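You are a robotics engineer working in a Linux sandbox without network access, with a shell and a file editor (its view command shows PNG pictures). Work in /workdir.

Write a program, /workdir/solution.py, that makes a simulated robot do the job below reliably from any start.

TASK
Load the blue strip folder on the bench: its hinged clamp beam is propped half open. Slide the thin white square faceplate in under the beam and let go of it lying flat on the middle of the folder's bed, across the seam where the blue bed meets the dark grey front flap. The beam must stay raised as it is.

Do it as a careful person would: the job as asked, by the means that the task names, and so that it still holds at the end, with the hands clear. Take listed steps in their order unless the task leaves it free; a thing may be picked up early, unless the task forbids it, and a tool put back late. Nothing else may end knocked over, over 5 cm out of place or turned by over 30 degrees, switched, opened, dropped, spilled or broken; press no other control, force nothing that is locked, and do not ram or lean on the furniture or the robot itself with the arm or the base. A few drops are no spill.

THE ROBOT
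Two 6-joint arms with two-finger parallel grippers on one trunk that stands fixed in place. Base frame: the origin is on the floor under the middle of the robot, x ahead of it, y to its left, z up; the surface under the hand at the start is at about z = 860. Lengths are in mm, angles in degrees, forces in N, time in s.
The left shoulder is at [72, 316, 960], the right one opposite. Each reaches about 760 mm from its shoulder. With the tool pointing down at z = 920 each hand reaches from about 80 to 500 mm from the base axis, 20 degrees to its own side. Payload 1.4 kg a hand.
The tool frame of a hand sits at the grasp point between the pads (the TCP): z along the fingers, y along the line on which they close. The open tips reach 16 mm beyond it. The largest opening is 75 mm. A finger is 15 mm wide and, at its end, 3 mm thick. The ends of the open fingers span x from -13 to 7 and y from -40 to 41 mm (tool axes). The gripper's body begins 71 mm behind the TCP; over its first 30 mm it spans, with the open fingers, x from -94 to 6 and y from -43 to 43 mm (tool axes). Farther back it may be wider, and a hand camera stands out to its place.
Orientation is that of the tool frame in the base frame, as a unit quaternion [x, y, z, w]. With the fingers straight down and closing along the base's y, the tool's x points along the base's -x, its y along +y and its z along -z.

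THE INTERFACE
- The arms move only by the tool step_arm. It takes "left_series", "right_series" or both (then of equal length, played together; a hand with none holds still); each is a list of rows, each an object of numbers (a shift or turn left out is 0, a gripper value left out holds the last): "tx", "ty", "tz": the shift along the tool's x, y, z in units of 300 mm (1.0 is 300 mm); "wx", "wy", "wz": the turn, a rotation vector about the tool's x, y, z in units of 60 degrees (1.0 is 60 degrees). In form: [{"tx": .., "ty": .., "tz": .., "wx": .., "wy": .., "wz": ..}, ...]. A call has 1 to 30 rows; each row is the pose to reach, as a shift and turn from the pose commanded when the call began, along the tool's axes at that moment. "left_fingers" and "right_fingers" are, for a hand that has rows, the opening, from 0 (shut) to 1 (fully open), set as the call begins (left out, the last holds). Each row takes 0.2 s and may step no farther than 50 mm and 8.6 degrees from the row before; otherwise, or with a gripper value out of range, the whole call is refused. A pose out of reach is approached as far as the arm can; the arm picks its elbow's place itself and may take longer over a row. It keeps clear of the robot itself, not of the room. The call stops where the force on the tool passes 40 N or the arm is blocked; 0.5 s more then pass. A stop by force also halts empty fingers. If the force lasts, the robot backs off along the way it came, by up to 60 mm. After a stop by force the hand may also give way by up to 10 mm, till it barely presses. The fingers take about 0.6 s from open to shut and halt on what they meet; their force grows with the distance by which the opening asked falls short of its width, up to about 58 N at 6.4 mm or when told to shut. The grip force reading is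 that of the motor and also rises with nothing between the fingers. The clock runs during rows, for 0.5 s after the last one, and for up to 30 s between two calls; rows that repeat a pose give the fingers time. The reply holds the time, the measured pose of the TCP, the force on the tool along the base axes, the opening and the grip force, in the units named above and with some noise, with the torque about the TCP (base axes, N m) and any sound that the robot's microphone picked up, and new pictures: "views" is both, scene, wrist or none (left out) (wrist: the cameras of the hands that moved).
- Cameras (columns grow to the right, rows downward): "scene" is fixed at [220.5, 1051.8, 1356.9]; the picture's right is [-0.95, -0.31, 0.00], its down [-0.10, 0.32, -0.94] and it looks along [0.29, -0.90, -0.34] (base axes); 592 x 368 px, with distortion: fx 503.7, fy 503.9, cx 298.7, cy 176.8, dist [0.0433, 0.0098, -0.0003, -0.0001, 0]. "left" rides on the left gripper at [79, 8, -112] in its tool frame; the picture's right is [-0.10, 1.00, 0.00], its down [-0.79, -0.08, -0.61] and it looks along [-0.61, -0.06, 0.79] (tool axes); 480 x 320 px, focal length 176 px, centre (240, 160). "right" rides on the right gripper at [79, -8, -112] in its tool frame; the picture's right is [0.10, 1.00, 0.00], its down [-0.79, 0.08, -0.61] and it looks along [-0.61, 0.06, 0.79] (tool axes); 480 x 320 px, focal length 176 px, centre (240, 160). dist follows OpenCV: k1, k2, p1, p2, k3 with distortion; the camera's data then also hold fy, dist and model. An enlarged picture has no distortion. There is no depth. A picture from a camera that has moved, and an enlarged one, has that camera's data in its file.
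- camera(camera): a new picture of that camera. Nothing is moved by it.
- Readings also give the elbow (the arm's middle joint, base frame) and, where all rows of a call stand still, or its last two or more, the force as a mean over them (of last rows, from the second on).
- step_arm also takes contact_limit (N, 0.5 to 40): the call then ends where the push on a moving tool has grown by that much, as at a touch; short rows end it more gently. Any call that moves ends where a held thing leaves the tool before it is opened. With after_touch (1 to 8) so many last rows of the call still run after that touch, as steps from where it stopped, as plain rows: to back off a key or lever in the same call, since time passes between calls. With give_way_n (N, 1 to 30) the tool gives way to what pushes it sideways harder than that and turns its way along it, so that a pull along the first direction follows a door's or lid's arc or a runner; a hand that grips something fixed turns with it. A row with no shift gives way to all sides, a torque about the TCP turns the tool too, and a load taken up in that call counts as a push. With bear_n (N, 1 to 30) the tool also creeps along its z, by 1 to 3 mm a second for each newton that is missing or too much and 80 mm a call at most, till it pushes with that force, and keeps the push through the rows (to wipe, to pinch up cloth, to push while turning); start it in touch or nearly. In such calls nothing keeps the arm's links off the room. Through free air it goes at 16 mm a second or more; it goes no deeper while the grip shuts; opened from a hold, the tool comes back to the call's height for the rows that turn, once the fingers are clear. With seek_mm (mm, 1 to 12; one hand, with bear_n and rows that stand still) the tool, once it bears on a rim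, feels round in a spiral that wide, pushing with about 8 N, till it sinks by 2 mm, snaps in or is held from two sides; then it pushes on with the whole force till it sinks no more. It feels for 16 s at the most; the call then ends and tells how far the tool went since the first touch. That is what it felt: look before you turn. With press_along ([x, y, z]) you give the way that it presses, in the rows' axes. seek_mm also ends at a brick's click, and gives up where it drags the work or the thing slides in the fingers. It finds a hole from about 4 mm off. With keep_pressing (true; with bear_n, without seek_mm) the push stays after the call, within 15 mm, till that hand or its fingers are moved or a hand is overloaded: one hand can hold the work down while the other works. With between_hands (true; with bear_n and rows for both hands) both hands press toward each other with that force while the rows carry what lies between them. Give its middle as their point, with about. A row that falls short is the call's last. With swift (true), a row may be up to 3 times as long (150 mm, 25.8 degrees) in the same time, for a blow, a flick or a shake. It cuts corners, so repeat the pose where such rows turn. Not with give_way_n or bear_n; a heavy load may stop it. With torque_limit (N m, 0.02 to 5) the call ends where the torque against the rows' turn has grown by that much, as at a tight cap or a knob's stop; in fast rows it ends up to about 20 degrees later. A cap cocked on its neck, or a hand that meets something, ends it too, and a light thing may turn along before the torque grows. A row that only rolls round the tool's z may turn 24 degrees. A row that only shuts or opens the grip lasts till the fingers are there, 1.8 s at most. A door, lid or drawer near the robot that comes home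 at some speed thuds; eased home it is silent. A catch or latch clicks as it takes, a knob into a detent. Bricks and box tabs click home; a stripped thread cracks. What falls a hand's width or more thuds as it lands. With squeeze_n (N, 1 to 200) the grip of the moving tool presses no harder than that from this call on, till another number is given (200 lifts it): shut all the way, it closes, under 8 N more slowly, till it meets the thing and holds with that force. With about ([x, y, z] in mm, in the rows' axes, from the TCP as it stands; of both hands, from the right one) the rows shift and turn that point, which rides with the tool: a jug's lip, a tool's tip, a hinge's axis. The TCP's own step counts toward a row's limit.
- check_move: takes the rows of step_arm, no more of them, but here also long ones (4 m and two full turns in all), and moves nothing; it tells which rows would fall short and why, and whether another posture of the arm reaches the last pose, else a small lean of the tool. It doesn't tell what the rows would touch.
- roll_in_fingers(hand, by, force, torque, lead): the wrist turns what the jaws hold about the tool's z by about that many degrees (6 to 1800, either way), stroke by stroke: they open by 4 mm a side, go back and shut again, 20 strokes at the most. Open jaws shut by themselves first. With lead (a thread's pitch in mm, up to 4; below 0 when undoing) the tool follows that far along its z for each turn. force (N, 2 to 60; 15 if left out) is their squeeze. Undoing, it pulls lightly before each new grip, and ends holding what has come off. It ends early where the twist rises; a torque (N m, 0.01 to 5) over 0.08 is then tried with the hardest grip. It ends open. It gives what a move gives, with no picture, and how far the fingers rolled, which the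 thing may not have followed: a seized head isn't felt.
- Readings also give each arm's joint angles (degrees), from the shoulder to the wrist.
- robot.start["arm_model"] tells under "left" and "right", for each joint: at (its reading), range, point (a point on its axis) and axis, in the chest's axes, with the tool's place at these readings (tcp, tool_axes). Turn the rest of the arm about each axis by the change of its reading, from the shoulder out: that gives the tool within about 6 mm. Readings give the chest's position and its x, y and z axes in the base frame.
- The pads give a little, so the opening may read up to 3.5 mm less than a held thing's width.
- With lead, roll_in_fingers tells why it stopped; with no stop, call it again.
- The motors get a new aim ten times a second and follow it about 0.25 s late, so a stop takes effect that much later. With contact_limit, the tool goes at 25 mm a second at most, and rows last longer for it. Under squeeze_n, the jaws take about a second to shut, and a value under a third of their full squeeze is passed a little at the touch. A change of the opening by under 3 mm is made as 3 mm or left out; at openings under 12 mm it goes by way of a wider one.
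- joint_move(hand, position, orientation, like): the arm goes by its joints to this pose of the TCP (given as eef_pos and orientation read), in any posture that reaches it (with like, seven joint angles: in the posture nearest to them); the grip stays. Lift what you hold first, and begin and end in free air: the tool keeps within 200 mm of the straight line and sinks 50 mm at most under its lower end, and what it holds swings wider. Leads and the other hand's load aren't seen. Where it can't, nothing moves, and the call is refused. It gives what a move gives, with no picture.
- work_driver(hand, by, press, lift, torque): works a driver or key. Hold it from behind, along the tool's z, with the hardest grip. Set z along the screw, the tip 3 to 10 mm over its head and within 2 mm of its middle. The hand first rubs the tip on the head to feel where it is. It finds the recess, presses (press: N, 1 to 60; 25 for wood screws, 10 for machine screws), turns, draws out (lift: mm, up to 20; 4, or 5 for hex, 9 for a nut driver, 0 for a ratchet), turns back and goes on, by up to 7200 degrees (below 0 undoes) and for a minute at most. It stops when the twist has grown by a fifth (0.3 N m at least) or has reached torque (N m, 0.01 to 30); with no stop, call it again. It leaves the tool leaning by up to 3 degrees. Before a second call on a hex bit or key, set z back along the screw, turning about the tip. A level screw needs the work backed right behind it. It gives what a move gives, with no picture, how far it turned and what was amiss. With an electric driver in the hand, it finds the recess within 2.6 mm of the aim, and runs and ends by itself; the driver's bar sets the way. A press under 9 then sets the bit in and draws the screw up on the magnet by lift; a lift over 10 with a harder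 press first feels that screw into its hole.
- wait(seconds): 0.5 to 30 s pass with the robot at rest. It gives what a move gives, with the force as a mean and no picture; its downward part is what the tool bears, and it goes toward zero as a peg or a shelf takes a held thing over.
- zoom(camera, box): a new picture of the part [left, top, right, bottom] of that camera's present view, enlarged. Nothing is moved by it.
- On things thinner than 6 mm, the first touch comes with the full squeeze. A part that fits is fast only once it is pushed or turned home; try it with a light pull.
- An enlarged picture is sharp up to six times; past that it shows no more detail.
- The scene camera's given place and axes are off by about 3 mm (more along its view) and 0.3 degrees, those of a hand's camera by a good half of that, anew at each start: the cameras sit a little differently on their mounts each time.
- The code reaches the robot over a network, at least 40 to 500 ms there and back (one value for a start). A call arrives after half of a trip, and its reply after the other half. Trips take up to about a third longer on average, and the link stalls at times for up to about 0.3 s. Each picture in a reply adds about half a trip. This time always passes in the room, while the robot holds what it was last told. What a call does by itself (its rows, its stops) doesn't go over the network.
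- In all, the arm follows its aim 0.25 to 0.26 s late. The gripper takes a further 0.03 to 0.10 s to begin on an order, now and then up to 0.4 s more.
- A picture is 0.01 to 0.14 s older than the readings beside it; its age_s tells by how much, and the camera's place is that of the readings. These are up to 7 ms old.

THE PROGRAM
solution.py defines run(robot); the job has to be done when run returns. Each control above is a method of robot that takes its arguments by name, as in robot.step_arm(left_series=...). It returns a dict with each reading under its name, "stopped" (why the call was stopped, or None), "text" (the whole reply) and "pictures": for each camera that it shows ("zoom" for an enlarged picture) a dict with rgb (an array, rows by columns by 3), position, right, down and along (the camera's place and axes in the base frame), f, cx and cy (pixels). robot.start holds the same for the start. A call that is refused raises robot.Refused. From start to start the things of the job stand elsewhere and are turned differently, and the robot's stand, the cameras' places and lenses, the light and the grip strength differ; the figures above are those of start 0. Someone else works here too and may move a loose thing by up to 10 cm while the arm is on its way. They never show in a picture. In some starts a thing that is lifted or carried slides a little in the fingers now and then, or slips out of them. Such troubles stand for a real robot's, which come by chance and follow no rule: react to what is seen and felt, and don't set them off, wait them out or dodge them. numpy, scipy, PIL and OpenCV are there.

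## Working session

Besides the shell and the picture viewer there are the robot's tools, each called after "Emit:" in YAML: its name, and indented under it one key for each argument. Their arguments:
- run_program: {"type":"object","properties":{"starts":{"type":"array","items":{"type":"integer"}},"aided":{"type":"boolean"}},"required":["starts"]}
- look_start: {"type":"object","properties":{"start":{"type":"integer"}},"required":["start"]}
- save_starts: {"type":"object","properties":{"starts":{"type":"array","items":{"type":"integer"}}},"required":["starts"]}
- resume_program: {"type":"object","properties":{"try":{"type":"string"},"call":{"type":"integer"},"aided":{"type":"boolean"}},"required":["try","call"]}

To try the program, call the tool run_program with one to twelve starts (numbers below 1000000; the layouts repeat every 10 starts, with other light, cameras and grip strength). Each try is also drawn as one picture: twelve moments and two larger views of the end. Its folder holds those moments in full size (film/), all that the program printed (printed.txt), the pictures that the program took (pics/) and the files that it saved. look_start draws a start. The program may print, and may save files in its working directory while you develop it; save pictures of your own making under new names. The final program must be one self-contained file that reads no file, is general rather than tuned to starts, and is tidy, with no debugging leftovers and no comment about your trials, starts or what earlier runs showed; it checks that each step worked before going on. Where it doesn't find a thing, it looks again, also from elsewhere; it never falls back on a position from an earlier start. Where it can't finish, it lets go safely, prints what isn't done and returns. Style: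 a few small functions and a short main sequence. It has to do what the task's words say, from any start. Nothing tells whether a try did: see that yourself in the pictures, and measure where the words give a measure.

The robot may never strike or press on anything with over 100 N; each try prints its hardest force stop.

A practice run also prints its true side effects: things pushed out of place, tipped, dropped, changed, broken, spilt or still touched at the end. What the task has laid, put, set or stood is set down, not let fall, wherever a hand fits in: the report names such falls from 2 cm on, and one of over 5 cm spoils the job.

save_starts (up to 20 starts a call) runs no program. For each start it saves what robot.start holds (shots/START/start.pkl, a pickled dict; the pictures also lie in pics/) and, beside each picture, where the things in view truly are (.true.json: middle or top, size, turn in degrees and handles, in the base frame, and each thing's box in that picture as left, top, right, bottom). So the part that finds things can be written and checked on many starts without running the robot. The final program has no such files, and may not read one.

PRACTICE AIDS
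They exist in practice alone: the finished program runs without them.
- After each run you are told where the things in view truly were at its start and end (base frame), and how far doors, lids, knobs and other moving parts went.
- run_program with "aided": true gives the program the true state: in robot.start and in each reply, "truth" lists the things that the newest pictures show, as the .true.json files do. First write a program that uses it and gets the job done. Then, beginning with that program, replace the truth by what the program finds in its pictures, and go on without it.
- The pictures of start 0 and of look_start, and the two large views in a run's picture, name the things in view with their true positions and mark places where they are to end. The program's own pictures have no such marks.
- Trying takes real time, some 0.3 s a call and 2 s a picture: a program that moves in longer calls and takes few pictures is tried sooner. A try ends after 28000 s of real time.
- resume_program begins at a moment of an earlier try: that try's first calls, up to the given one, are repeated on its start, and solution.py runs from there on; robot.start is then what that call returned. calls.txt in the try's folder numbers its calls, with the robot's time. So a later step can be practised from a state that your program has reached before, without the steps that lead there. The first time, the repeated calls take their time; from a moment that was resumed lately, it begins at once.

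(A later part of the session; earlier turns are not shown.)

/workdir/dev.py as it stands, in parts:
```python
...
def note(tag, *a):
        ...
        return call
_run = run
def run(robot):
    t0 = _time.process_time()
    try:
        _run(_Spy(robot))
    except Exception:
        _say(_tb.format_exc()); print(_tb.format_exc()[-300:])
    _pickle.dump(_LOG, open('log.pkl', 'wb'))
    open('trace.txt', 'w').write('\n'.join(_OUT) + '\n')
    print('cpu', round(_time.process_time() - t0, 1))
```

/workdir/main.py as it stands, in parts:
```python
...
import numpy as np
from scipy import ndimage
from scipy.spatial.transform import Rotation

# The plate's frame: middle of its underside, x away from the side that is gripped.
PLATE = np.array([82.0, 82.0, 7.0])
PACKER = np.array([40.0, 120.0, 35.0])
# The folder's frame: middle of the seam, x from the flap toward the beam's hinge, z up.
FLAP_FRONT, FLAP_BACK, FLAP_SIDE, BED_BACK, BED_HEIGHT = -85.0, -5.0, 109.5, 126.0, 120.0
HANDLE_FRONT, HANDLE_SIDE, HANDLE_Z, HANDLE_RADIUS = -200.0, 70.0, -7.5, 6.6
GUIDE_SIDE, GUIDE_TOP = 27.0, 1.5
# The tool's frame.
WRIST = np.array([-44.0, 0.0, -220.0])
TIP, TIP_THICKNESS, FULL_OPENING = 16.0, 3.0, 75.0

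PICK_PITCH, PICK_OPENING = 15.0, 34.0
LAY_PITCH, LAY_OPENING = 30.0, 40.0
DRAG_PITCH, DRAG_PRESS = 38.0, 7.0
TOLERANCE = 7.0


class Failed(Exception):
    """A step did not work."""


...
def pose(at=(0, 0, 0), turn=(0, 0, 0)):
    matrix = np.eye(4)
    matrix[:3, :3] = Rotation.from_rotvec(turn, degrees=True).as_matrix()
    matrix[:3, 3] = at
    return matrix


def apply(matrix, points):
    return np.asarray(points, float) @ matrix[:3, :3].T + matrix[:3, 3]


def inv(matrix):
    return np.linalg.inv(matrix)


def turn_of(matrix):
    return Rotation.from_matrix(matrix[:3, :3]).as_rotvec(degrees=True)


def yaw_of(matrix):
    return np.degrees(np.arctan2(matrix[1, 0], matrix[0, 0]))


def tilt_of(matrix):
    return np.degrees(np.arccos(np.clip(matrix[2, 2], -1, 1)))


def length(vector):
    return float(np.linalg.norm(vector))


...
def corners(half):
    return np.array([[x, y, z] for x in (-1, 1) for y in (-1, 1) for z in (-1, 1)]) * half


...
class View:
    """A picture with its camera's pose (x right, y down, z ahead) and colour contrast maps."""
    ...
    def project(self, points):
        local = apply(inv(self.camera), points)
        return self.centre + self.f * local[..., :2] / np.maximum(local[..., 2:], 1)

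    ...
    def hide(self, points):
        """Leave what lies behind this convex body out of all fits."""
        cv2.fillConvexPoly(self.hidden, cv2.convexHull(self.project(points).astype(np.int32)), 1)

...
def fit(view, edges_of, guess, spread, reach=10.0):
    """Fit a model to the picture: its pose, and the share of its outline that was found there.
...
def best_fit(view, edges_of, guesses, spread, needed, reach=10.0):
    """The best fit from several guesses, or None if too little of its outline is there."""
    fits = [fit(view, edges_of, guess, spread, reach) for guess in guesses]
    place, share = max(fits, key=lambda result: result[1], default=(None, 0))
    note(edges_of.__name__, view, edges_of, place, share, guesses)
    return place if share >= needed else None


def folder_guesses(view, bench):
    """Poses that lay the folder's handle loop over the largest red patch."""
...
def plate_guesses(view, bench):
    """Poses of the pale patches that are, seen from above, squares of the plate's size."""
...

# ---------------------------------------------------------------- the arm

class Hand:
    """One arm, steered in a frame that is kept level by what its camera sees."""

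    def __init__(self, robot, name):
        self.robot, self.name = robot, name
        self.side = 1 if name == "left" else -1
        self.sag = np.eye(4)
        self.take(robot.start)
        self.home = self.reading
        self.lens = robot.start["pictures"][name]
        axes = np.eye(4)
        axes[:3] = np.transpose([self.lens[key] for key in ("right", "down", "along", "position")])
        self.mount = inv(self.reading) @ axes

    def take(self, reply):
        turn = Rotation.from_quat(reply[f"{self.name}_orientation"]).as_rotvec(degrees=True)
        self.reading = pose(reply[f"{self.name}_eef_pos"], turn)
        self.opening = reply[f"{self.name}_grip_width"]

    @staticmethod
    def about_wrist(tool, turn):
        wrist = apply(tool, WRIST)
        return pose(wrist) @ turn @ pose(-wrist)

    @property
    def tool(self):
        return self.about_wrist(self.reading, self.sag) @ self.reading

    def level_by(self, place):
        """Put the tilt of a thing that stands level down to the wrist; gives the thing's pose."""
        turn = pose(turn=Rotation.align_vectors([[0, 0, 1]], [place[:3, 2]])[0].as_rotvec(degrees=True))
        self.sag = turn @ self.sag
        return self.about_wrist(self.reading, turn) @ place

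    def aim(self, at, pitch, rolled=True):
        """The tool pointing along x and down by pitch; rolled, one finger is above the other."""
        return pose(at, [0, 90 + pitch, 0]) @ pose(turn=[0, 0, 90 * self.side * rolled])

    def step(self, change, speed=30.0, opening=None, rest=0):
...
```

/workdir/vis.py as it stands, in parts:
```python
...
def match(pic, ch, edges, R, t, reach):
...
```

```bash
cd /workdir && cp main.py main_v1.py && python3 - <<'E'
s=open('main.py').read()
head=s[:s.index('# ---------------------------------------------------------------- the arm')]
head=head.replace('''    note(edges_of.__name__, view, edges_of, place, share, guesses)\n''','')
head=head.replace("from scipy import ndimage\n","from scipy import ndimage\nfrom scipy.optimize import least_squares\n")
a=head.index("# The plate's frame"); b=head.index("class Failed")
head=head[:a]+'''# The plate's frame: middle of its underside, x away from the side that is gripped.
PLATE, PLATE_TOP = np.array([82.0, 82.0, 7.0]), 9.0
PACKER = np.array([40.0, 120.0, 35.0])
HALF = PLATE[0] / 2
# The folder's frame: middle of the seam, x from the flap toward the beam's hinge, z up.
FLAP_FRONT, FLAP_BACK, FLAP_SIDE, BED_BACK, BED_HEIGHT = -85.0, -5.0, 109.5, 126.0, 120.0
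HANDLE_FRONT, HANDLE_SIDE, HANDLE_Z, HANDLE_RADIUS = -200.0, 70.0, -7.5, 6.6
GUIDE_SIDE, GUIDE_TOP = 27.0, 1.5
# The robot: the left shoulder in the base frame, the wrist and the fingers in the tool's.
SHOULDER, WRIST = np.array([72.0, 316.0, 960.0]), np.array([-44.0, 0.0, -220.0])
TIP, TIP_THICKNESS, FULL_OPENING = 16.0, 3.0, 75.0

PICK_PITCH, PICK_OPENING, MOST_SKEW = 15.0, 34.0, 12.0
LAY_PITCH, LAY_OPENING = 25.0, 40.0
DRAG_PITCH, DRAG_PRESS, DRAG_SLACK = 36.0, 18.0, 4.0
CENTRED, SQUARE, ATTEMPTS = 5.0, 6.0, 5
LOOSE = [40, 40, 40, 6, 6, 10]


'''+head[b:]
tail='''# ---------------------------------------------------------------- the arm

class Hand:
    """One arm, steered in a frame that is kept level by what its camera sees."""

    def __init__(self, robot, name):
        self.robot, self.name = robot, name
        self.side = 1 if name == "left" else -1
        self.sag, self.picked_at = np.eye(4), None
        self.take(robot.start)
        self.home, self.bench = self.reading, self.reading[2, 3] - 25
        self.lens = robot.start["pictures"][name]
        axes = np.eye(4)
        axes[:3] = np.transpose([self.lens[key] for key in ("right", "down", "along", "position")])
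        self.mount = inv(self.reading) @ axes

    def take(self, reply):
        turn = Rotation.from_quat(reply[f"{self.name}_orientation"]).as_rotvec(degrees=True)
        self.reading = pose(reply[f"{self.name}_eef_pos"], turn)
        self.opening = reply[f"{self.name}_grip_width"]

    @staticmethod
    def about_wrist(tool, turn):
        wrist = apply(tool, WRIST)
        return pose(wrist) @ turn @ pose(-wrist)

    @property
    def tool(self):
        return self.about_wrist(self.reading, self.sag) @ self.reading

    @property
    def holds_plate(self):
        return PLATE_TOP / 2 < self.opening < PLATE_TOP + 5

    def level_by(self, place):
        """Put the tilt of a thing that stands level down to the wrist; gives the thing's pose."""
        turn = pose(turn=Rotation.align_vectors([[0, 0, 1]], [place[:3, 2]])[0].as_rotvec(degrees=True))
        self.sag = turn @ self.sag
        return self.about_wrist(self.reading, turn) @ place

    def aim(self, at=(0, 0, 0), pitch=0.0, rolled=True):
        """The tool pointing along x and down by pitch; rolled, one finger is above the other."""
        return pose(at, [0, 90 + pitch, 0]) @ pose(turn=[0, 0, 90 * self.side * rolled])

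    def heading_to(self, place):
        """The yaw, in a thing's own frame, at which the arm reaches it most easily."""
        x, y, _ = -apply(inv(place), SHOULDER * [1, self.side, 1])
        return np.degrees(np.arctan2(y, x))

    def step(self, target, speed=30.0, opening=None, rest=0):
        """One straight move toward a pose; speed is in mm a row."""
        change = inv(self.reading) @ self.about_wrist(target, inv(self.sag)) @ target
        shift, turn = change[:3, 3], turn_of(change)
        count = int(np.clip(np.ceil(max(length(shift) / speed, length(turn) / 6)), 1, 30 - rest))
        whole = np.r_[shift / 300, turn / 60]
        rows = [dict(zip(("tx", "ty", "tz", "wx", "wy", "wz"), (whole * min(1, i / count)).tolist()))
                for i in range(1, count + rest + 1)]
        arguments = {f"{self.name}_series": rows}
        if opening is not None:
            arguments[f"{self.name}_fingers"] = opening / FULL_OPENING
        reply = self.robot.step_arm(**arguments)
        self.take(reply)
        if reply["stopped"]:
            raise Failed(f"the arm stopped: {reply['stopped']}")

    def go(self, target, within=12.0, **how):
        """Move to a pose, and make up for the soft joints till the hand is that near."""
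        for _ in range(4):
            self.step(target, **how)
            miss, how = inv(self.tool) @ target, {}
            if length(miss[:3, 3]) < within and length(turn_of(miss)) < max(1.2, within / 3):
                return
        if length(miss[:3, 3]) > within + 8:
            raise Failed("a pose is out of reach")

    def shift(self, by, **how):
        self.step(pose(by) @ self.tool, **how)

    def grip(self, opening):
        self.step(self.tool, opening=opening, rest=2)

    def look(self, at=None, radius=100.0):
        """A picture from the hand; enlarged round a point, if one is given."""
        camera = self.tool @ self.mount
        if at is None:
            picture = self.robot.camera(camera=self.name)["pictures"][self.name]
        else:
            size = np.array(self.lens["rgb"].shape[1::-1])
            half = np.minimum(size / 2, size / size[0] * radius * self.lens["f"] / length(at - camera[:3, 3]))
            middle = np.clip(View(self.lens, camera).project(at), half, size - half)
            box = np.r_[middle - half, middle + half].round().astype(int).tolist()
            picture = self.robot.zoom(camera=self.name, box=box)["pictures"]["zoom"]
        view = View(picture, camera)
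        inner = self.opening / 2
        finger = np.array([[8, inner, 17], [8, inner + 4, 17], [-10, inner, 17],
                           [7, inner + 30, -60], [7, inner + 4, -60], [-90, inner + 4, -65]])
        for part in (finger, finger * [1, -1, 1], corners([50, 48, 25]) + [-42, 0, -85]):
            view.hide(apply(self.tool, part))
        return view


# ---------------------------------------------------------------- looking

def plate_corners(plate, margin):
    return apply(plate, corners(PLATE / 2 + margin) + [0, 0, PLATE[2] / 2])


def see_folder(hand, guess=None, plate=None):
    """The folder's pose, or None. What the plate hides of it is left out."""
    view = hand.look()
    if plate is not None:
        view.hide(plate_corners(plate, 3))
    guesses = [] if guess is None else [guess]
    folder = best_fit(view, folder_edges, guesses, [8, 8, 8, 2, 2, 2], 0.7, reach=6)
    if folder is None:
        folder = best_fit(view, folder_edges, folder_guesses(view, hand.bench), LOOSE, 0.6)
    return None if folder is None else hand.level_by(folder)


def find_plate(view, bench):
    return best_fit(view, plate_edges, plate_guesses(view, bench), LOOSE, 0.8, reach=5)


def survey(hand):
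    """Look over the bench, from several places if need be: folder and plate, or None."""
    folder = plate = None
    if hand.tool[2, 3] < hand.bench + 100:
        hand.shift([0, 0, 100], opening=0)
    for x, y, yaw, pitch in ((380, 280, 0, 55), (400, 300, -20, 70), (380, 160, -25, 60), (380, 380, 20, 55)):
        place = pose([x, hand.side * y, hand.bench + 270], [0, 0, hand.side * yaw])
        hand.go(place @ hand.aim(pitch=pitch, rolled=False), opening=0)
        if folder is None:
            folder = see_folder(hand)
        if plate is None:
            plate = find_plate(hand.look(), hand.bench)
        if folder is not None and plate is not None:
            return folder, plate
    return None


def overhang(view, plate):
    """How far the plate's near side, where the finger goes under it, overhangs the packer."""
    view.hide(plate_corners(plate, 1))
    guesses = [plate @ pose([0, 0, -PACKER[2]], [0, 0, yaw]) @ pose([x, 0, 0])
               for yaw in (0, -15, 15) for x in (-10, 0, 10)]
    packer = best_fit(view, packer_edges, guesses, [15, 30, 0.5, 0.2, 0.2, 15], 0.4)
    if packer is None:
        raise Failed("the plate does not lie on its packer")
    edge_ends = apply(inv(packer) @ plate, [[-HALF, -8, 0], [-HALF, 8, 0]])
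    return -PACKER[0] / 2 - edge_ends[:, 0].max()


def see_held(hand, grip):
    """The held plate's pose in the tool's frame. The camera sees it edge-on, so it is found
    from the bearings of three corners: the two ends of a bright band and a step in its shade."""
    jaws = hand.tool @ inv(hand.aim())
    view = hand.look(apply(jaws, [15, 0, 0]), 130)
    eye = apply(inv(jaws), view.eye)[:2] @ [1, 1j]
    scan = np.arange(-54, 1, 0.1)
    rays = eye + 150 * np.exp(1j * hand.side * np.radians(scan))
    fan = np.stack(np.broadcast_arrays(rays.real, rays.imag, np.arange(-3.5, 5)[:, None]), -1)
    spots = np.moveaxis(view.project(apply(jaws, fan)), 2, 0)[::-1] - 0.5
    band = np.sort(ndimage.map_coordinates(view.maps["white"], spots, order=1, mode="nearest"), 0)[-4:].mean(0)
    rise = ndimage.gaussian_filter1d(np.maximum(band, band.max() - 1), 2.5, order=1)
    far_end = scan[np.argmin(rise * (scan > -29))]
    shade = scan[np.argmin(rise * (scan > -29) * (scan < far_end - 1.5))]
    near_end = scan[np.argmax(rise * (scan < -39))]
    marks = (HALF - 0.6) * np.array([[1, hand.side, 0], [-1, hand.side, 0], [-1, -hand.side, 0]])

    def slid(slip):
        return grip @ pose([*slip[:2], 0], [0, 0, slip[2]])

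    def misses(slip):
        bearings = np.angle(apply(hand.aim() @ slid(slip), marks)[:, :2] @ [1, 1j] - eye, deg=True)
        return np.r_[(hand.side * bearings - [far_end, shade, near_end]) / 0.15, slip / 10]

    slip = least_squares(misses, np.zeros(3)).x
    return slid(slip) if np.abs(slip).max() < 30 else grip


def see_laid(hand, folder):
    """Step back and look at the bed: the folder's pose, and the plate's in the folder's frame."""
    for at, pitch in (([-135, 0, 105], 35), ([-170, 20, 140], 35), ([-150, -30, 120], 40)):
        hand.go(folder @ hand.aim(np.multiply(at, [1, hand.side, 1]), pitch))
        seen = see_folder(hand, folder, folder)
        plate = None if seen is None else find_plate(hand.look(seen[:3, 3], 130), hand.bench)
        if plate is not None:
            return seen, inv(seen) @ plate
    raise Failed("the plate is not to be seen on the folder")


def lies_on_bed(off):
    return abs(off[2, 3] - GUIDE_TOP) < 8 and tilt_of(off) < 7 and np.abs(off[:2, 3]).max() < FLAP_SIDE - HALF


# ---------------------------------------------------------------- the steps

def choose_hand(hands):
    """The hand on whose side the work stands."""
    for hand in hands:
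        found = survey(hand)
        if found is not None and hand.side * sum(place[1, 3] for place in found) > 0:
            return hand
        hand.go(pose([0, 0, 150]) @ hand.home)
    return hands[0]


def pick(hand, plate, skew):
    """Pinch the plate's overhang and lift it; gives the plate's pose in the tool's frame.

    skew: how far the fingers point askew across the plate, for reach where it is to be laid.
    """
    def tips_at(x, z, pitch=PICK_PITCH):
        return pose([x - HALF, 0, z], [0, pitch, 0]) @ pose(turn=[0, 0, skew]) @ hand.aim([-TIP, 0, 0])

    hand.go(plate @ tips_at(-50, 83, pitch=25), opening=PICK_OPENING)
    view = hand.look(plate[:3, 3], 130)
    plate = find_plate(view, hand.bench)
    if plate is None:
        raise Failed("the plate is no longer where it was")
    depth = min(overhang(view, plate), 27)
    if depth < 12:
        raise Failed("there is no room for a finger under the plate")
    plate = hand.level_by(plate)
    for x, z in ((-26, 41), (-12, 3)):
        hand.go(plate @ tips_at(x, z), within=3)
        plate = best_fit(hand.look(plate[:3, 3]), plate_edges, [plate], [3, 3, 3, 0.3, 0.3, 0.5], 0.55, reach=4)
        if plate is None:
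            raise Failed("the plate is no longer where it was")
    for x, z, within in ((2, 3, 3), (depth + 3, 3, 1.5), (depth + 3, 15, 3)):
        hand.go(plate @ tips_at(x, z), within=within, speed=8)
    hand.grip(0)
    hand.picked_at = hand.reading
    hand.shift([0, 0, 50], speed=15)
    if not hand.holds_plate:
        raise Failed("the plate is not in the fingers")
    return inv(tips_at(depth - 7, PLATE_TOP / 2, pitch=0))


def carry(hand, folder, grip):
    """Bring the plate up and round to the front of the folder, then in over the flap."""
    def bring(x, y, z, **how):
        hand.go(folder @ hand.aim([x, y, z], LAY_PITCH), **how)
        if not hand.holds_plate:
            raise Failed("the plate slipped out of the fingers")

    bring(-160, (inv(folder) @ hand.tool)[1, 3], 100)
    for x, z in ((-190, 130), (-165, 100), (-215, 160)):
        bring(x, 0, z)
        seen = see_folder(hand, plate=hand.tool @ grip)
        if seen is not None:
            break
    else:
        raise Failed("the folder was lost from sight")
    folder = seen
    bring(-85, 0, 68, within=5)
    seen = see_folder(hand, folder, hand.tool @ grip)
    return folder if seen is None else seen, see_held(hand, grip)


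def lay(hand, folder, grip):
    """Set the far edge on the bed, let the near edge down on the lower finger, and draw it out."""
    leaning = pose([HALF - 4, 0, GUIDE_TOP + 1], [0, LAY_PITCH, 0]) @ pose([-HALF, 0, 0])
    hand.go(folder @ pose([0, 0, 8]) @ leaning @ inv(grip), within=3, speed=15)
    hand.go(folder @ leaning @ inv(grip), within=2, speed=5)
    hand.grip(LAY_OPENING)
    tip = apply(inv(folder) @ hand.tool, [0, -hand.side * (LAY_OPENING / 2 + TIP_THICKNESS), TIP])
    down = pose([0, 0, 2 - tip[2]]) @ hand.tool
    hand.go(down, within=3, speed=5)
    hand.go(pose(-35 * folder[:3, 0]) @ down, speed=6)


def drag(hand, folder, off):
    """Press the shut fingertips lightly on the plate and slide it toward the middle."""
    spot, turn = np.r_[off[:2, 3], 0], np.clip(-1.5 * yaw_of(off), -16, 16)
    slide = -spot * (1 + DRAG_SLACK / max(length(spot), DRAG_SLACK))
    above = folder @ pose(spot + [0, 0, PLATE_TOP + 9], [0, 0, hand.heading_to(folder) - turn / 2])
    tips = hand.aim(pitch=DRAG_PITCH) @ pose([0, 0, -TIP])
    hand.go(above @ pose([0, 0, 20]) @ tips, opening=0)
    hand.go(above @ tips, within=3, speed=10)
    hand.shift([0, 0, -5 - DRAG_PRESS], speed=5)
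    hand.go(pose(folder[:3, :3] @ slide) @ above @ pose(turn=[0, 0, turn]) @ inv(above) @ hand.tool, 2.5, speed=3)
    hand.shift([0, 0, 30 + DRAG_PRESS], speed=10)


def centre(hand, folder):
    """Check that the plate lies flat and square on the middle of the seam; slide it there if not."""
    for drags_left in (3, 2, 1, 0):
        folder, off = see_laid(hand, folder)
        if not lies_on_bed(off):
            raise Failed("the plate does not lie flat on the bed")
        if length(off[:2, 3]) < CENTRED and abs(yaw_of(off)) < SQUARE:
            break
        if drags_left:
            drag(hand, folder, off)
    hand.go(folder @ hand.aim([-220, 0, 160], LAY_PITCH))
    return off


def let_go(hand):
    """Draw the hand back and up; a plate that it still holds goes back where it was picked up."""
    def back_and_up():
        hand.shift(-50 * hand.tool[:3, 2], speed=15)
        hand.shift([0, 0, max(0, hand.bench + 230 - hand.tool[2, 3])])

    if hand.holds_plate and hand.picked_at is not None:
        hand.sag = np.eye(4)
        back_and_up()
        hand.go(pose([-50, 0, hand.tool[2, 3] - hand.picked_at[2, 3]]) @ hand.picked_at)
        hand.go(pose([0, 0, 30]) @ hand.picked_at, within=3)
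        hand.go(hand.picked_at, within=3, speed=5)
        hand.grip(PICK_OPENING)
        hand.shift([0, 0, -12], speed=5)
    back_and_up()


def load_folder(hand):
    """The whole job, from wherever the plate is; gives the plate's pose in the folder's frame."""
    found = survey(hand)
    if found is None:
        raise Failed("the folder or the plate was not found")
    folder, plate = found
    if not lies_on_bed(inv(folder) @ plate):
        grip = pick(hand, plate, np.clip(hand.heading_to(folder), -MOST_SKEW, MOST_SKEW))
        folder, grip = carry(hand, folder, grip)
        lay(hand, folder, grip)
    return centre(hand, folder)


def run(robot):
    try:
        hand = choose_hand([Hand(robot, "left"), Hand(robot, "right")])
        for _ in range(ATTEMPTS):
            try:
                off = load_folder(hand)
            except (Failed, robot.Refused) as trouble:
                print(f"Starting over: {trouble}.")
                let_go(hand)
                continue
            print(f"The plate lies on the bed, {length(off[:2, 3]):.0f} mm from the middle of the seam "
                  f"and {abs(yaw_of(off)):.0f} degrees from square.")
            return
        print("Not done: the plate is not known to lie on the folder's bed.")
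    except (Failed, robot.Refused) as trouble:
        print(f"Not done: the plate is not known to lie on the folder's bed ({trouble}).")
'''
open('main.py','w').write(head+tail)
d=open('dev.py').read()
d=d.replace("_run = run\n",'''_best_fit, _step, _see_held, _see_laid, _overhang = best_fit, Hand.step, see_held, see_laid, overhang
def best_fit(view, edges_of, guesses, spread, needed, reach=10.0):
    if not guesses: return None
    place, share = max([fit(view, edges_of, g, spread, reach) for g in guesses], key=lambda r: r[1])
    note(edges_of.__name__, view, edges_of, place, share, guesses)
    return place if share >= needed else None
def _logged_step(self, target, **how):
    _step(self, target, **how); m = inv(self.tool) @ target; note("go", m[:3, 3], turn_of(m))
Hand.step = _logged_step
def see_held(hand, grip):
    g = _see_held(hand, grip); note("slip", inv(grip) @ g); return g
def see_laid(hand, folder):
    r = _see_laid(hand, folder); note("laid", r[1]); return r
def overhang(view, plate):
    r = _overhang(view, plate); note("overhang", round(r, 1)); return r
_run = run
''').replace("    print('cpu', round(_time.process_time() - t0, 1))\n","")
open('dev.py','w').write(d)
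E
cat main.py dev.py > solution.py; python3 -c "import solution"; wc -l main.py
```

```text
608 main.py
```

Emit:
run_program:
  starts: [15,16,18,19]
  aided: true

```text
start 15: the program ran to its end; ended at 42 s after 39 calls; force stops 0; side effects: none; picture: runs/008_start15/film.png
truly, at the start (base frame, mm): blank faceplate middle [620.0, 320.0, 899.0], turned 90.0 degrees; folder bed top [670.0, 30.0, 980.0], turned 90.0 degrees; steel strap free end middle [419.0, 330.0, 860.0], turned to 0.0 degrees (shut 0.0, open 110.0); steel strap free end middle [419.0, 270.0, 860.0], turned to 0.0 degrees (shut 0.0, open 110.0); steel strap middle [480.0, 330.0, 860.0], turned -90.0 degrees; steel strap middle [480.0, 270.0, 860.0], turned -90.0 degrees; steel strap free end middle [419.0, 390.0, 860.0], turned to 0.0 degrees (shut 0.0, open 110.0); aluminium spacer middle [410.0, -330.0, 866.0], turned -90.0 degrees; steel strap middle [480.0, 390.0, 860.0], turned -90.0 degrees; aluminium spacer middle [470.0, -330.0, 866.0], turned -90.0 degrees; rough packer middle [620.0, 320.0, 877.0], turned 180.0 degrees; aluminium spacer middle [530.0, -330.0, 866.0], turned -90.0 degrees; air punch right button middle [540.0, 590.0, 930.0], slid to -0.0 (shut 0.0, open 5.0); strip folder apron middle [602.0, 30.0, 973.0], turned to -0.0 degrees (shut 0.0, open 100.0); profile connector middle [465.0, 670.0, 871.0], turned -90.0 degrees; pillar drill chuck guard middle [517.0, -569.0, 1059.0], turned to 0.0 degrees (shut 0.0, open 110.0)
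truly, at the end (base frame, mm): blank faceplate middle [668.0, 33.0, 985.0], turned 89.0 degrees; folder bed top [670.0, 30.0, 980.0], turned 90.0 degrees; aluminium spacer middle [410.0, -330.0, 866.0], turned -90.0 degrees; aluminium spacer middle [470.0, -330.0, 866.0], turned -90.0 degrees; strip folder apron middle [602.0, 30.0, 973.0], turned to -0.0 degrees (shut 0.0, open 100.0); aluminium spacer middle [530.0, -330.0, 866.0], turned -90.0 degrees; strip folder clamp lock middle [720.0, -69.0, 1027.0], turned to 90.0 degrees (shut 0.0, open 90.0); strip folder clamp beam middle [769.0, 30.0, 1045.0], turned to 46.6 degrees (shut 0.0, open 105.0); pillar drill chuck guard middle [517.0, -569.0, 1059.0], turned to 0.0 degrees (shut 0.0, open 110.0); pillar drill chuck middle [570.0, -570.0, 1051.0], turned to 0.0 degrees (shut 0.0, open 360.0); rough packer middle [620.0, 320.0, 877.0], turned -180.0 degrees; pillar drill quill middle [570.0, -570.0, 1119.0], slid to -0.0 (shut 0.0, open 65.0)
truly, parts that move: steel strap free end turns from 0 (shut) to 110 (open) degrees: 0 at the start, 0 to 0 on the way, 0 at the end; steel strap free end turns from 0 (shut) to 110 (open) degrees: 0 at the start, 0 to 0 on the way, 0 at the end; steel strap free end turns from 0 (shut) to 110 (open) degrees: 0 at the start, 0 to 0 on the way, 0 at the end; air punch right button slides from 0 (shut) to 5 (open) mm: -0 at the start, -0 to -0 on the way, -0 at the end; strip folder apron turns from 0 (shut) to 100 (open) degrees: -0 at the start, -0 to -0 on the way, -0 at the end; pillar drill chuck guard turns from 0 (shut) to 110 (open) degrees: 0 at the start, 0 to 0 on the way, 0 at the end; pillar drill chuck turns from 0 (shut) to 360 (open) degrees: 0 at the start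, 0 to 0 on the way, 0 at the end; pillar drill quill slides from 0 (shut) to 65 (open) mm: -0 at the start, -0 to -0 on the way, -0 at the end
The plate lies on the bed, 3 mm from the middle of the seam and 1 degrees from square.

start 16: the program ran to its end; ended at 56 s after 40 calls; force stops 0; side effects: none; picture: runs/008_start16/film.png
truly, at the start (base frame, mm): blank faceplate middle [620.0, 320.0, 899.0], turned 90.0 degrees; folder bed top [670.0, 30.0, 980.0], turned 90.0 degrees; steel strap free end middle [419.0, 330.0, 860.0], turned to 0.0 degrees (shut 0.0, open 110.0); steel strap free end middle [419.0, 270.0, 860.0], turned to 0.0 degrees (shut 0.0, open 110.0); steel strap middle [480.0, 330.0, 860.0], turned -90.0 degrees; steel strap middle [480.0, 270.0, 860.0], turned -90.0 degrees; steel strap free end middle [419.0, 390.0, 860.0], turned to 0.0 degrees (shut 0.0, open 110.0); aluminium spacer middle [410.0, -330.0, 866.0], turned -90.0 degrees; steel strap middle [480.0, 390.0, 860.0], turned -90.0 degrees; aluminium spacer middle [470.0, -330.0, 866.0], turned -90.0 degrees; rough packer middle [620.0, 320.0, 877.0], turned 180.0 degrees; strip folder apron middle [602.0, 30.0, 973.0], turned to -0.0 degrees (shut 0.0, open 100.0); pillar drill chuck guard middle [517.0, -569.0, 1059.0], turned to 0.0 degrees (shut 0.0, open 110.0); pillar drill chuck middle [570.0, -570.0, 1051.0], turned to 0.0 degrees (shut 0.0, open 360.0); pillar drill quill middle [570.0, -570.0, 1119.0], slid to -0.0 (shut 0.0, open 65.0)
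truly, at the end (base frame, mm): blank faceplate middle [669.0, 32.0, 985.0], turned 89.0 degrees; folder bed top [670.0, 30.0, 980.0], turned 90.0 degrees; aluminium spacer middle [410.0, -330.0, 866.0], turned -90.0 degrees; aluminium spacer middle [470.0, -330.0, 866.0], turned -90.0 degrees; strip folder apron middle [602.0, 30.0, 973.0], turned to -0.0 degrees (shut 0.0, open 100.0); aluminium spacer middle [530.0, -330.0, 866.0], turned -90.0 degrees; strip folder clamp lock middle [720.0, -69.0, 1027.0], turned to 90.0 degrees (shut 0.0, open 90.0); strip folder clamp beam middle [769.0, 30.0, 1045.0], turned to 46.6 degrees (shut 0.0, open 105.0); steel strap free end middle [419.0, 270.0, 860.0], turned to 0.0 degrees (shut 0.0, open 110.0); steel strap middle [480.0, 270.0, 860.0], turned -90.0 degrees; pillar drill chuck guard middle [517.0, -569.0, 1059.0], turned to 0.0 degrees (shut 0.0, open 110.0); steel strap free end middle [419.0, 330.0, 860.0], turned to 0.0 degrees (shut 0.0, open 110.0); steel strap middle [480.0, 330.0, 860.0], turned -90.0 degrees; pillar drill chuck middle [570.0, -570.0, 1051.0], turned to 0.0 degrees (shut 0.0, open 360.0); rough packer middle [620.0, 320.0, 877.0], turned -180.0 degrees; pillar drill quill middle [570.0, -570.0, 1119.0], slid to -0.0 (shut 0.0, open 65.0)
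truly, parts that move: steel strap free end turns from 0 (shut) to 110 (open) degrees: 0 at the start, 0 to 0 on the way, 0 at the end; steel strap free end turns from 0 (shut) to 110 (open) degrees: 0 at the start, 0 to 0 on the way, 0 at the end; steel strap free end turns from 0 (shut) to 110 (open) degrees: 0 at the start, 0 to 0 on the way, 0 at the end; strip folder apron turns from 0 (shut) to 100 (open) degrees: -0 at the start, -0 to -0 on the way, -0 at the end; pillar drill chuck guard turns from 0 (shut) to 110 (open) degrees: 0 at the start, 0 to 0 on the way, 0 at the end; pillar drill chuck turns from 0 (shut) to 360 (open) degrees: 0 at the start, 0 to 0 on the way, 0 at the end; pillar drill quill slides from 0 (shut) to 65 (open) mm: -0 at the start, -0 to -0 on the way, -0 at the end; air punch right button slides from 0 (shut) to 5 (open) mm: -0 at the start, -0 to -0 on the way, -0 at the end
The plate lies on the bed, 3 mm from the middle of the seam and 1 degrees from square.

start 18: the program ran to its end; ended at 47 s after 42 calls; force stops 0; side effects: none; picture: runs/008_start18/film.png
truly, at the start (base frame, mm): blank faceplate middle [620.0, 320.0, 899.0], turned 90.0 degrees; folder bed top [670.0, 30.0, 980.0], turned 90.0 degrees; steel strap free end middle [419.0, 270.0, 860.0], turned to 0.0 degrees (shut 0.0, open 110.0); steel strap free end middle [419.0, 330.0, 860.0], turned to 0.0 degrees (shut 0.0, open 110.0); steel strap middle [480.0, 270.0, 860.0], turned -90.0 degrees; steel strap middle [480.0, 330.0, 860.0], turned -90.0 degrees; steel strap free end middle [419.0, 390.0, 860.0], turned to 0.0 degrees (shut 0.0, open 110.0); aluminium spacer middle [410.0, -330.0, 866.0], turned -90.0 degrees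; steel strap middle [480.0, 390.0, 860.0], turned -90.0 degrees; aluminium spacer middle [470.0, -330.0, 866.0], turned -90.0 degrees; rough packer middle [620.0, 320.0, 877.0], turned 180.0 degrees; air punch right button middle [540.0, 590.0, 930.0], slid to -0.0 (shut 0.0, open 5.0); strip folder apron middle [602.0, 30.0, 973.0], turned to -0.0 degrees (shut 0.0, open 100.0); pillar drill chuck guard middle [517.0, -569.0, 1059.0], turned to 0.0 degrees (shut 0.0, open 110.0); pillar drill chuck middle [570.0, -570.0, 1051.0], turned to 0.0 degrees (shut 0.0, open 360.0); pillar drill quill middle [570.0, -570.0, 1119.0], slid to -0.0 (shut 0.0, open 65.0)
truly, at the end (base frame, mm): blank faceplate middle [668.0, 30.0, 985.0], turned 90.0 degrees; folder bed top [670.0, 30.0, 980.0], turned 90.0 degrees; aluminium spacer middle [410.0, -330.0, 866.0], turned -90.0 degrees; aluminium spacer middle [470.0, -330.0, 866.0], turned -90.0 degrees; aluminium spacer middle [530.0, -330.0, 866.0], turned -90.0 degrees; strip folder apron middle [602.0, 30.0, 973.0], turned to -0.0 degrees (shut 0.0, open 100.0); strip folder clamp lock middle [720.0, -69.0, 1027.0], turned to 90.0 degrees (shut 0.0, open 90.0); strip folder clamp beam middle [769.0, 30.0, 1045.0], turned to 46.6 degrees (shut 0.0, open 105.0); steel strap free end middle [419.0, 270.0, 860.0], turned to 0.0 degrees (shut 0.0, open 110.0); steel strap middle [480.0, 270.0, 860.0], turned -90.0 degrees; pillar drill chuck guard middle [517.0, -569.0, 1059.0], turned to 0.0 degrees (shut 0.0, open 110.0); steel strap free end middle [419.0, 330.0, 860.0], turned to 0.0 degrees (shut 0.0, open 110.0); steel strap middle [480.0, 330.0, 860.0], turned -90.0 degrees; pillar drill chuck middle [570.0, -570.0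, 1051.0], turned to 0.0 degrees (shut 0.0, open 360.0); rough packer middle [620.0, 320.0, 877.0], turned 180.0 degrees; pillar drill quill middle [570.0, -570.0, 1119.0], slid to -0.0 (shut 0.0, open 65.0)
truly, parts that move: steel strap free end turns from 0 (shut) to 110 (open) degrees: 0 at the start, 0 to 0 on the way, 0 at the end; steel strap free end turns from 0 (shut) to 110 (open) degrees: 0 at the start, 0 to 0 on the way, 0 at the end; steel strap free end turns from 0 (shut) to 110 (open) degrees: 0 at the start, 0 to 0 on the way, 0 at the end; air punch right button slides from 0 (shut) to 5 (open) mm: -0 at the start, -0 to -0 on the way, -0 at the end; strip folder apron turns from 0 (shut) to 100 (open) degrees: -0 at the start, -0 to -0 on the way, -0 at the end; pillar drill chuck guard turns from 0 (shut) to 110 (open) degrees: 0 at the start, 0 to 0 on the way, 0 at the end; pillar drill chuck turns from 0 (shut) to 360 (open) degrees: 0 at the start, 0 to 0 on the way, 0 at the end; pillar drill quill slides from 0 (shut) to 65 (open) mm: -0 at the start, -0 to -0 on the way, -0 at the end
The plate lies on the bed, 3 mm from the middle of the seam and 0 degrees from square.

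start 19: the program ran to its end; ended at 57 s after 41 calls; force stops 0; side effects: none; picture: runs/008_start19/film.png
truly, at the start (base frame, mm): blank faceplate middle [570.0, 370.0, 899.0], turned 90.0 degrees; folder bed top [620.0, 80.0, 980.0], turned 90.0 degrees; aluminium spacer middle [360.0, -280.0, 866.0], turned -90.0 degrees; aluminium spacer middle [420.0, -280.0, 866.0], turned -90.0 degrees; aluminium spacer middle [480.0, -280.0, 866.0], turned -90.0 degrees; steel strap free end middle [369.0, 440.0, 860.0], turned to 0.0 degrees (shut 0.0, open 110.0); steel strap middle [430.0, 440.0, 860.0], turned -90.0 degrees; steel strap free end middle [369.0, 380.0, 860.0], turned to 0.0 degrees (shut 0.0, open 110.0); air punch right button middle [490.0, 640.0, 930.0], slid to -0.0 (shut 0.0, open 5.0); steel strap middle [430.0, 380.0, 860.0], turned -90.0 degrees; steel strap free end middle [369.0, 320.0, 860.0], turned to 0.0 degrees (shut 0.0, open 110.0); pillar drill chuck guard middle [467.0, -519.0, 1059.0], turned to 0.0 degrees (shut 0.0, open 110.0); profile connector middle [370.0, 908.0, 871.0], turned -90.0 degrees; steel strap middle [430.0, 320.0, 860.0], turned -90.0 degrees; pillar drill chuck middle [520.0, -520.0, 1051.0], turned to 0.0 degrees (shut 0.0, open 360.0); pillar drill quill middle [520.0, -520.0, 1119.0], slid to -0.0 (shut 0.0, open 65.0)
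truly, at the end (base frame, mm): blank faceplate middle [619.0, 82.0, 985.0], turned 89.0 degrees; folder bed top [620.0, 80.0, 980.0], turned 90.0 degrees; aluminium spacer middle [360.0, -280.0, 866.0], turned -90.0 degrees; aluminium spacer middle [420.0, -280.0, 866.0], turned -90.0 degrees; aluminium spacer middle [480.0, -280.0, 866.0], turned -90.0 degrees; strip folder apron middle [552.0, 80.0, 973.0], turned to -0.0 degrees (shut 0.0, open 100.0); strip folder clamp lock middle [670.0, -19.0, 1027.0], turned to 90.0 degrees (shut 0.0, open 90.0); pillar drill chuck guard middle [467.0, -519.0, 1059.0], turned to 0.0 degrees (shut 0.0, open 110.0); strip folder clamp beam middle [719.0, 80.0, 1045.0], turned to 46.6 degrees (shut 0.0, open 105.0); pillar drill chuck middle [520.0, -520.0, 1051.0], turned to 0.0 degrees (shut 0.0, open 360.0); steel strap middle [430.0, 320.0, 860.0], turned -90.0 degrees; steel strap free end middle [369.0, 320.0, 860.0], turned to 0.0 degrees (shut 0.0, open 110.0); pillar drill quill middle [520.0, -520.0, 1119.0], slid to -0.0 (shut 0.0, open 65.0); steel strap middle [430.0, 380.0, 860.0], turned -90.0 degrees; steel strap free end middle [369.0, 380.0, 860.0], turned to 0.0 degrees (shut 0.0, open 110.0); safety goggles middle [380.0, -720.0, 897.0], turned -100.0 degrees
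truly, parts that move: steel strap free end turns from 0 (shut) to 110 (open) degrees: 0 at the start, 0 to 0 on the way, 0 at the end; steel strap free end turns from 0 (shut) to 110 (open) degrees: 0 at the start, 0 to 0 on the way, 0 at the end; air punch right button slides from 0 (shut) to 5 (open) mm: -0 at the start, -0 to -0 on the way, -0 at the end; steel strap free end turns from 0 (shut) to 110 (open) degrees: 0 at the start, 0 to 0 on the way, 0 at the end; pillar drill chuck guard turns from 0 (shut) to 110 (open) degrees: 0 at the start, 0 to 0 on the way, 0 at the end; pillar drill chuck turns from 0 (shut) to 360 (open) degrees: 0 at the start, 0 to 0 on the way, 0 at the end; pillar drill quill slides from 0 (shut) to 65 (open) mm: -0 at the start, -0 to -0 on the way, -0 at the end; strip folder apron turns from 0 (shut) to 100 (open) degrees: -0 at the start, -0 to -0 on the way, -0 at the end
The plate lies on the bed, 3 mm from the middle of the seam and 1 degrees from square.
```

```bash
cd /workdir && cat > br.sh <<'E'
#!/bin/bash
for r in "$@"; do echo -n "$(basename $r): "; awk '/^  fit/{printf "%s%s ", substr($2,1,2), $4} /^  (overhang|slip|laid)/{gsub(/ +/," "); printf "{%s} ", $0} /TEXT|Failed|Error/{printf "\n   !! %s\n", substr($0,1,200)} /step_arm/{ if (match($0,/ w [0-9.]+/)) {w=substr($0,RSTART+3,RLENGTH-3)+0; if (w>4 && w<14 && (w-l>.4||l-w>.4)) printf "w%s ", w; l=w}}' $r/trace.txt; echo; done
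E
chmod +x br.sh; ./br.sh runs/008*
```

```text
008_start15: fo0.97 pl1.00 fo0.99 pl1.00 pl0.91 pa0.94 { overhang 20.3} pl0.94 pl0.76 w8 fo0.97 fo1.00 { slip [ 2.8 -5.4 0. ] rot [ 0. -0. -1.1]} fo1.00 pl0.94 { laid [-2.5 2.3 7.2] rot [-1. -2.5 -0.9]} 
008_start16: fo1.00 pl1.00 fo0.99 pl1.00 pl0.91 pa0.81 { overhang 20.4} pl0.95 pl0.75 w7.9 fo0.98 fo1.00 { slip [ 3.7 -4.6 0. ] rot [-0. -0. -0.8]} fo0.99 pl0.95 { laid [-2.5 2.1 3.2] rot [-0.5 -2. -1.5]} 
008_start18: fo1.00 pl1.00 fo0.99 pl1.00 pl0.95 pa0.82 { overhang 20.0} pl1.00 pl0.80 w7.9 fo0.95 fo1.00 { slip [ 2.1 -6.3 0. ] rot [ 0. -0. -1.3]} fo1.00 pl0.94 { laid [-3.2 0.5 3.6] rot [-0.5 -2.2 -0.3]} 
008_start19: fo0.97 pl1.00 fo0.97 pl1.00 pl0.91 pa0.92 { overhang 20.7} pl0.95 pl0.74 w8 fo0.96 fo0.97 { slip [ 3.8 -5.9 0. ] rot [ 0. -0. -1.4]} fo1.00 pl0.95 { laid [-2.6 2.2 3.4] rot [-0.4 -2.1 -0.8]} 
```

View /workdir/runs/008_start16/film.png

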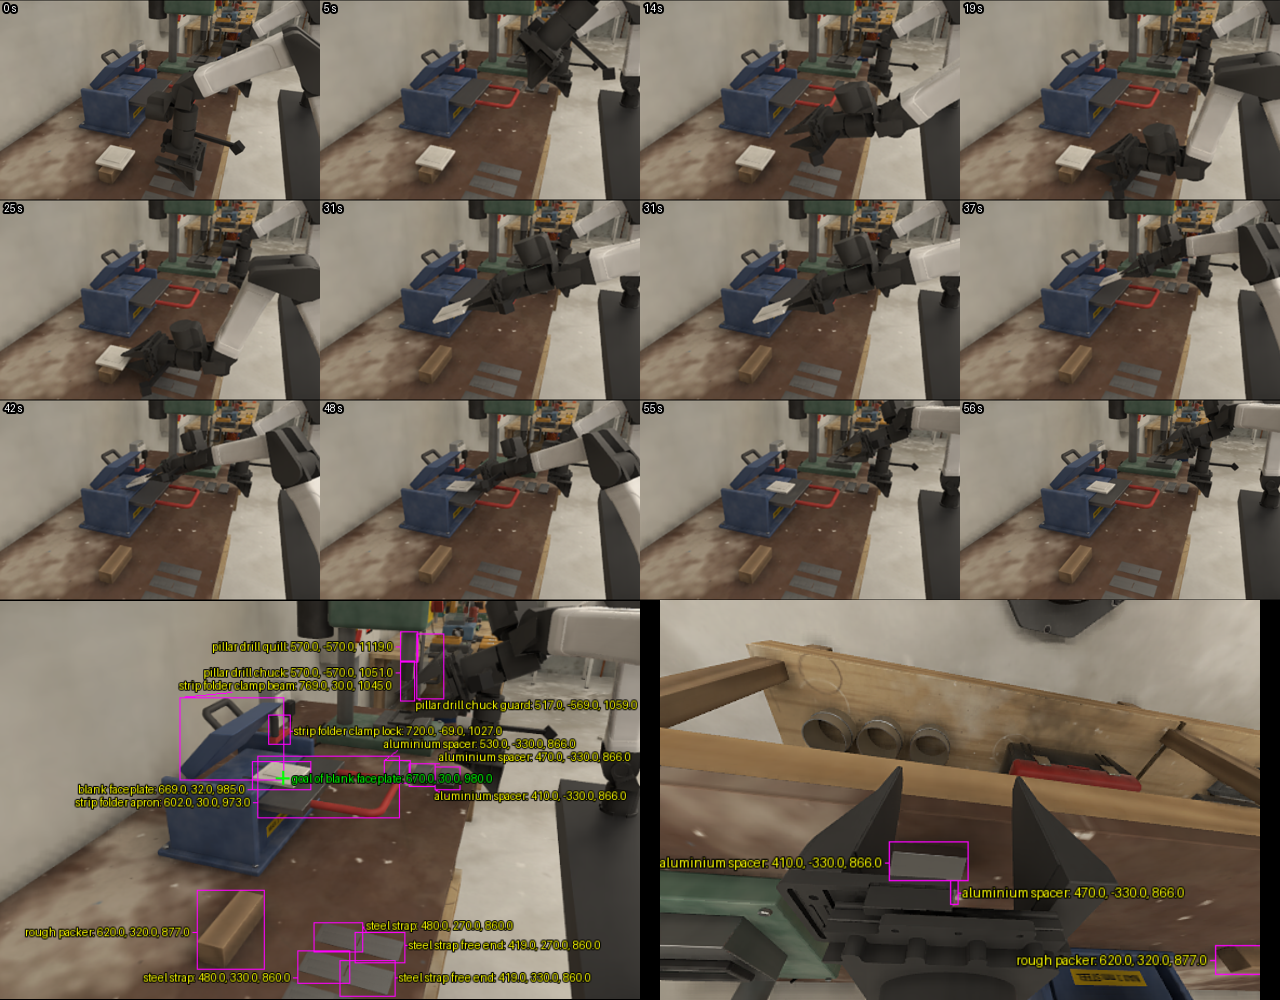

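```bash
cd /workdir && sed -i 's/pose(\[HALF - 4, 0, GUIDE_TOP + 1\]/pose([HALF - 3, 0, GUIDE_TOP + 1]/' main.py && cat main.py dev.py > solution.py
```

```text
(no output)
```

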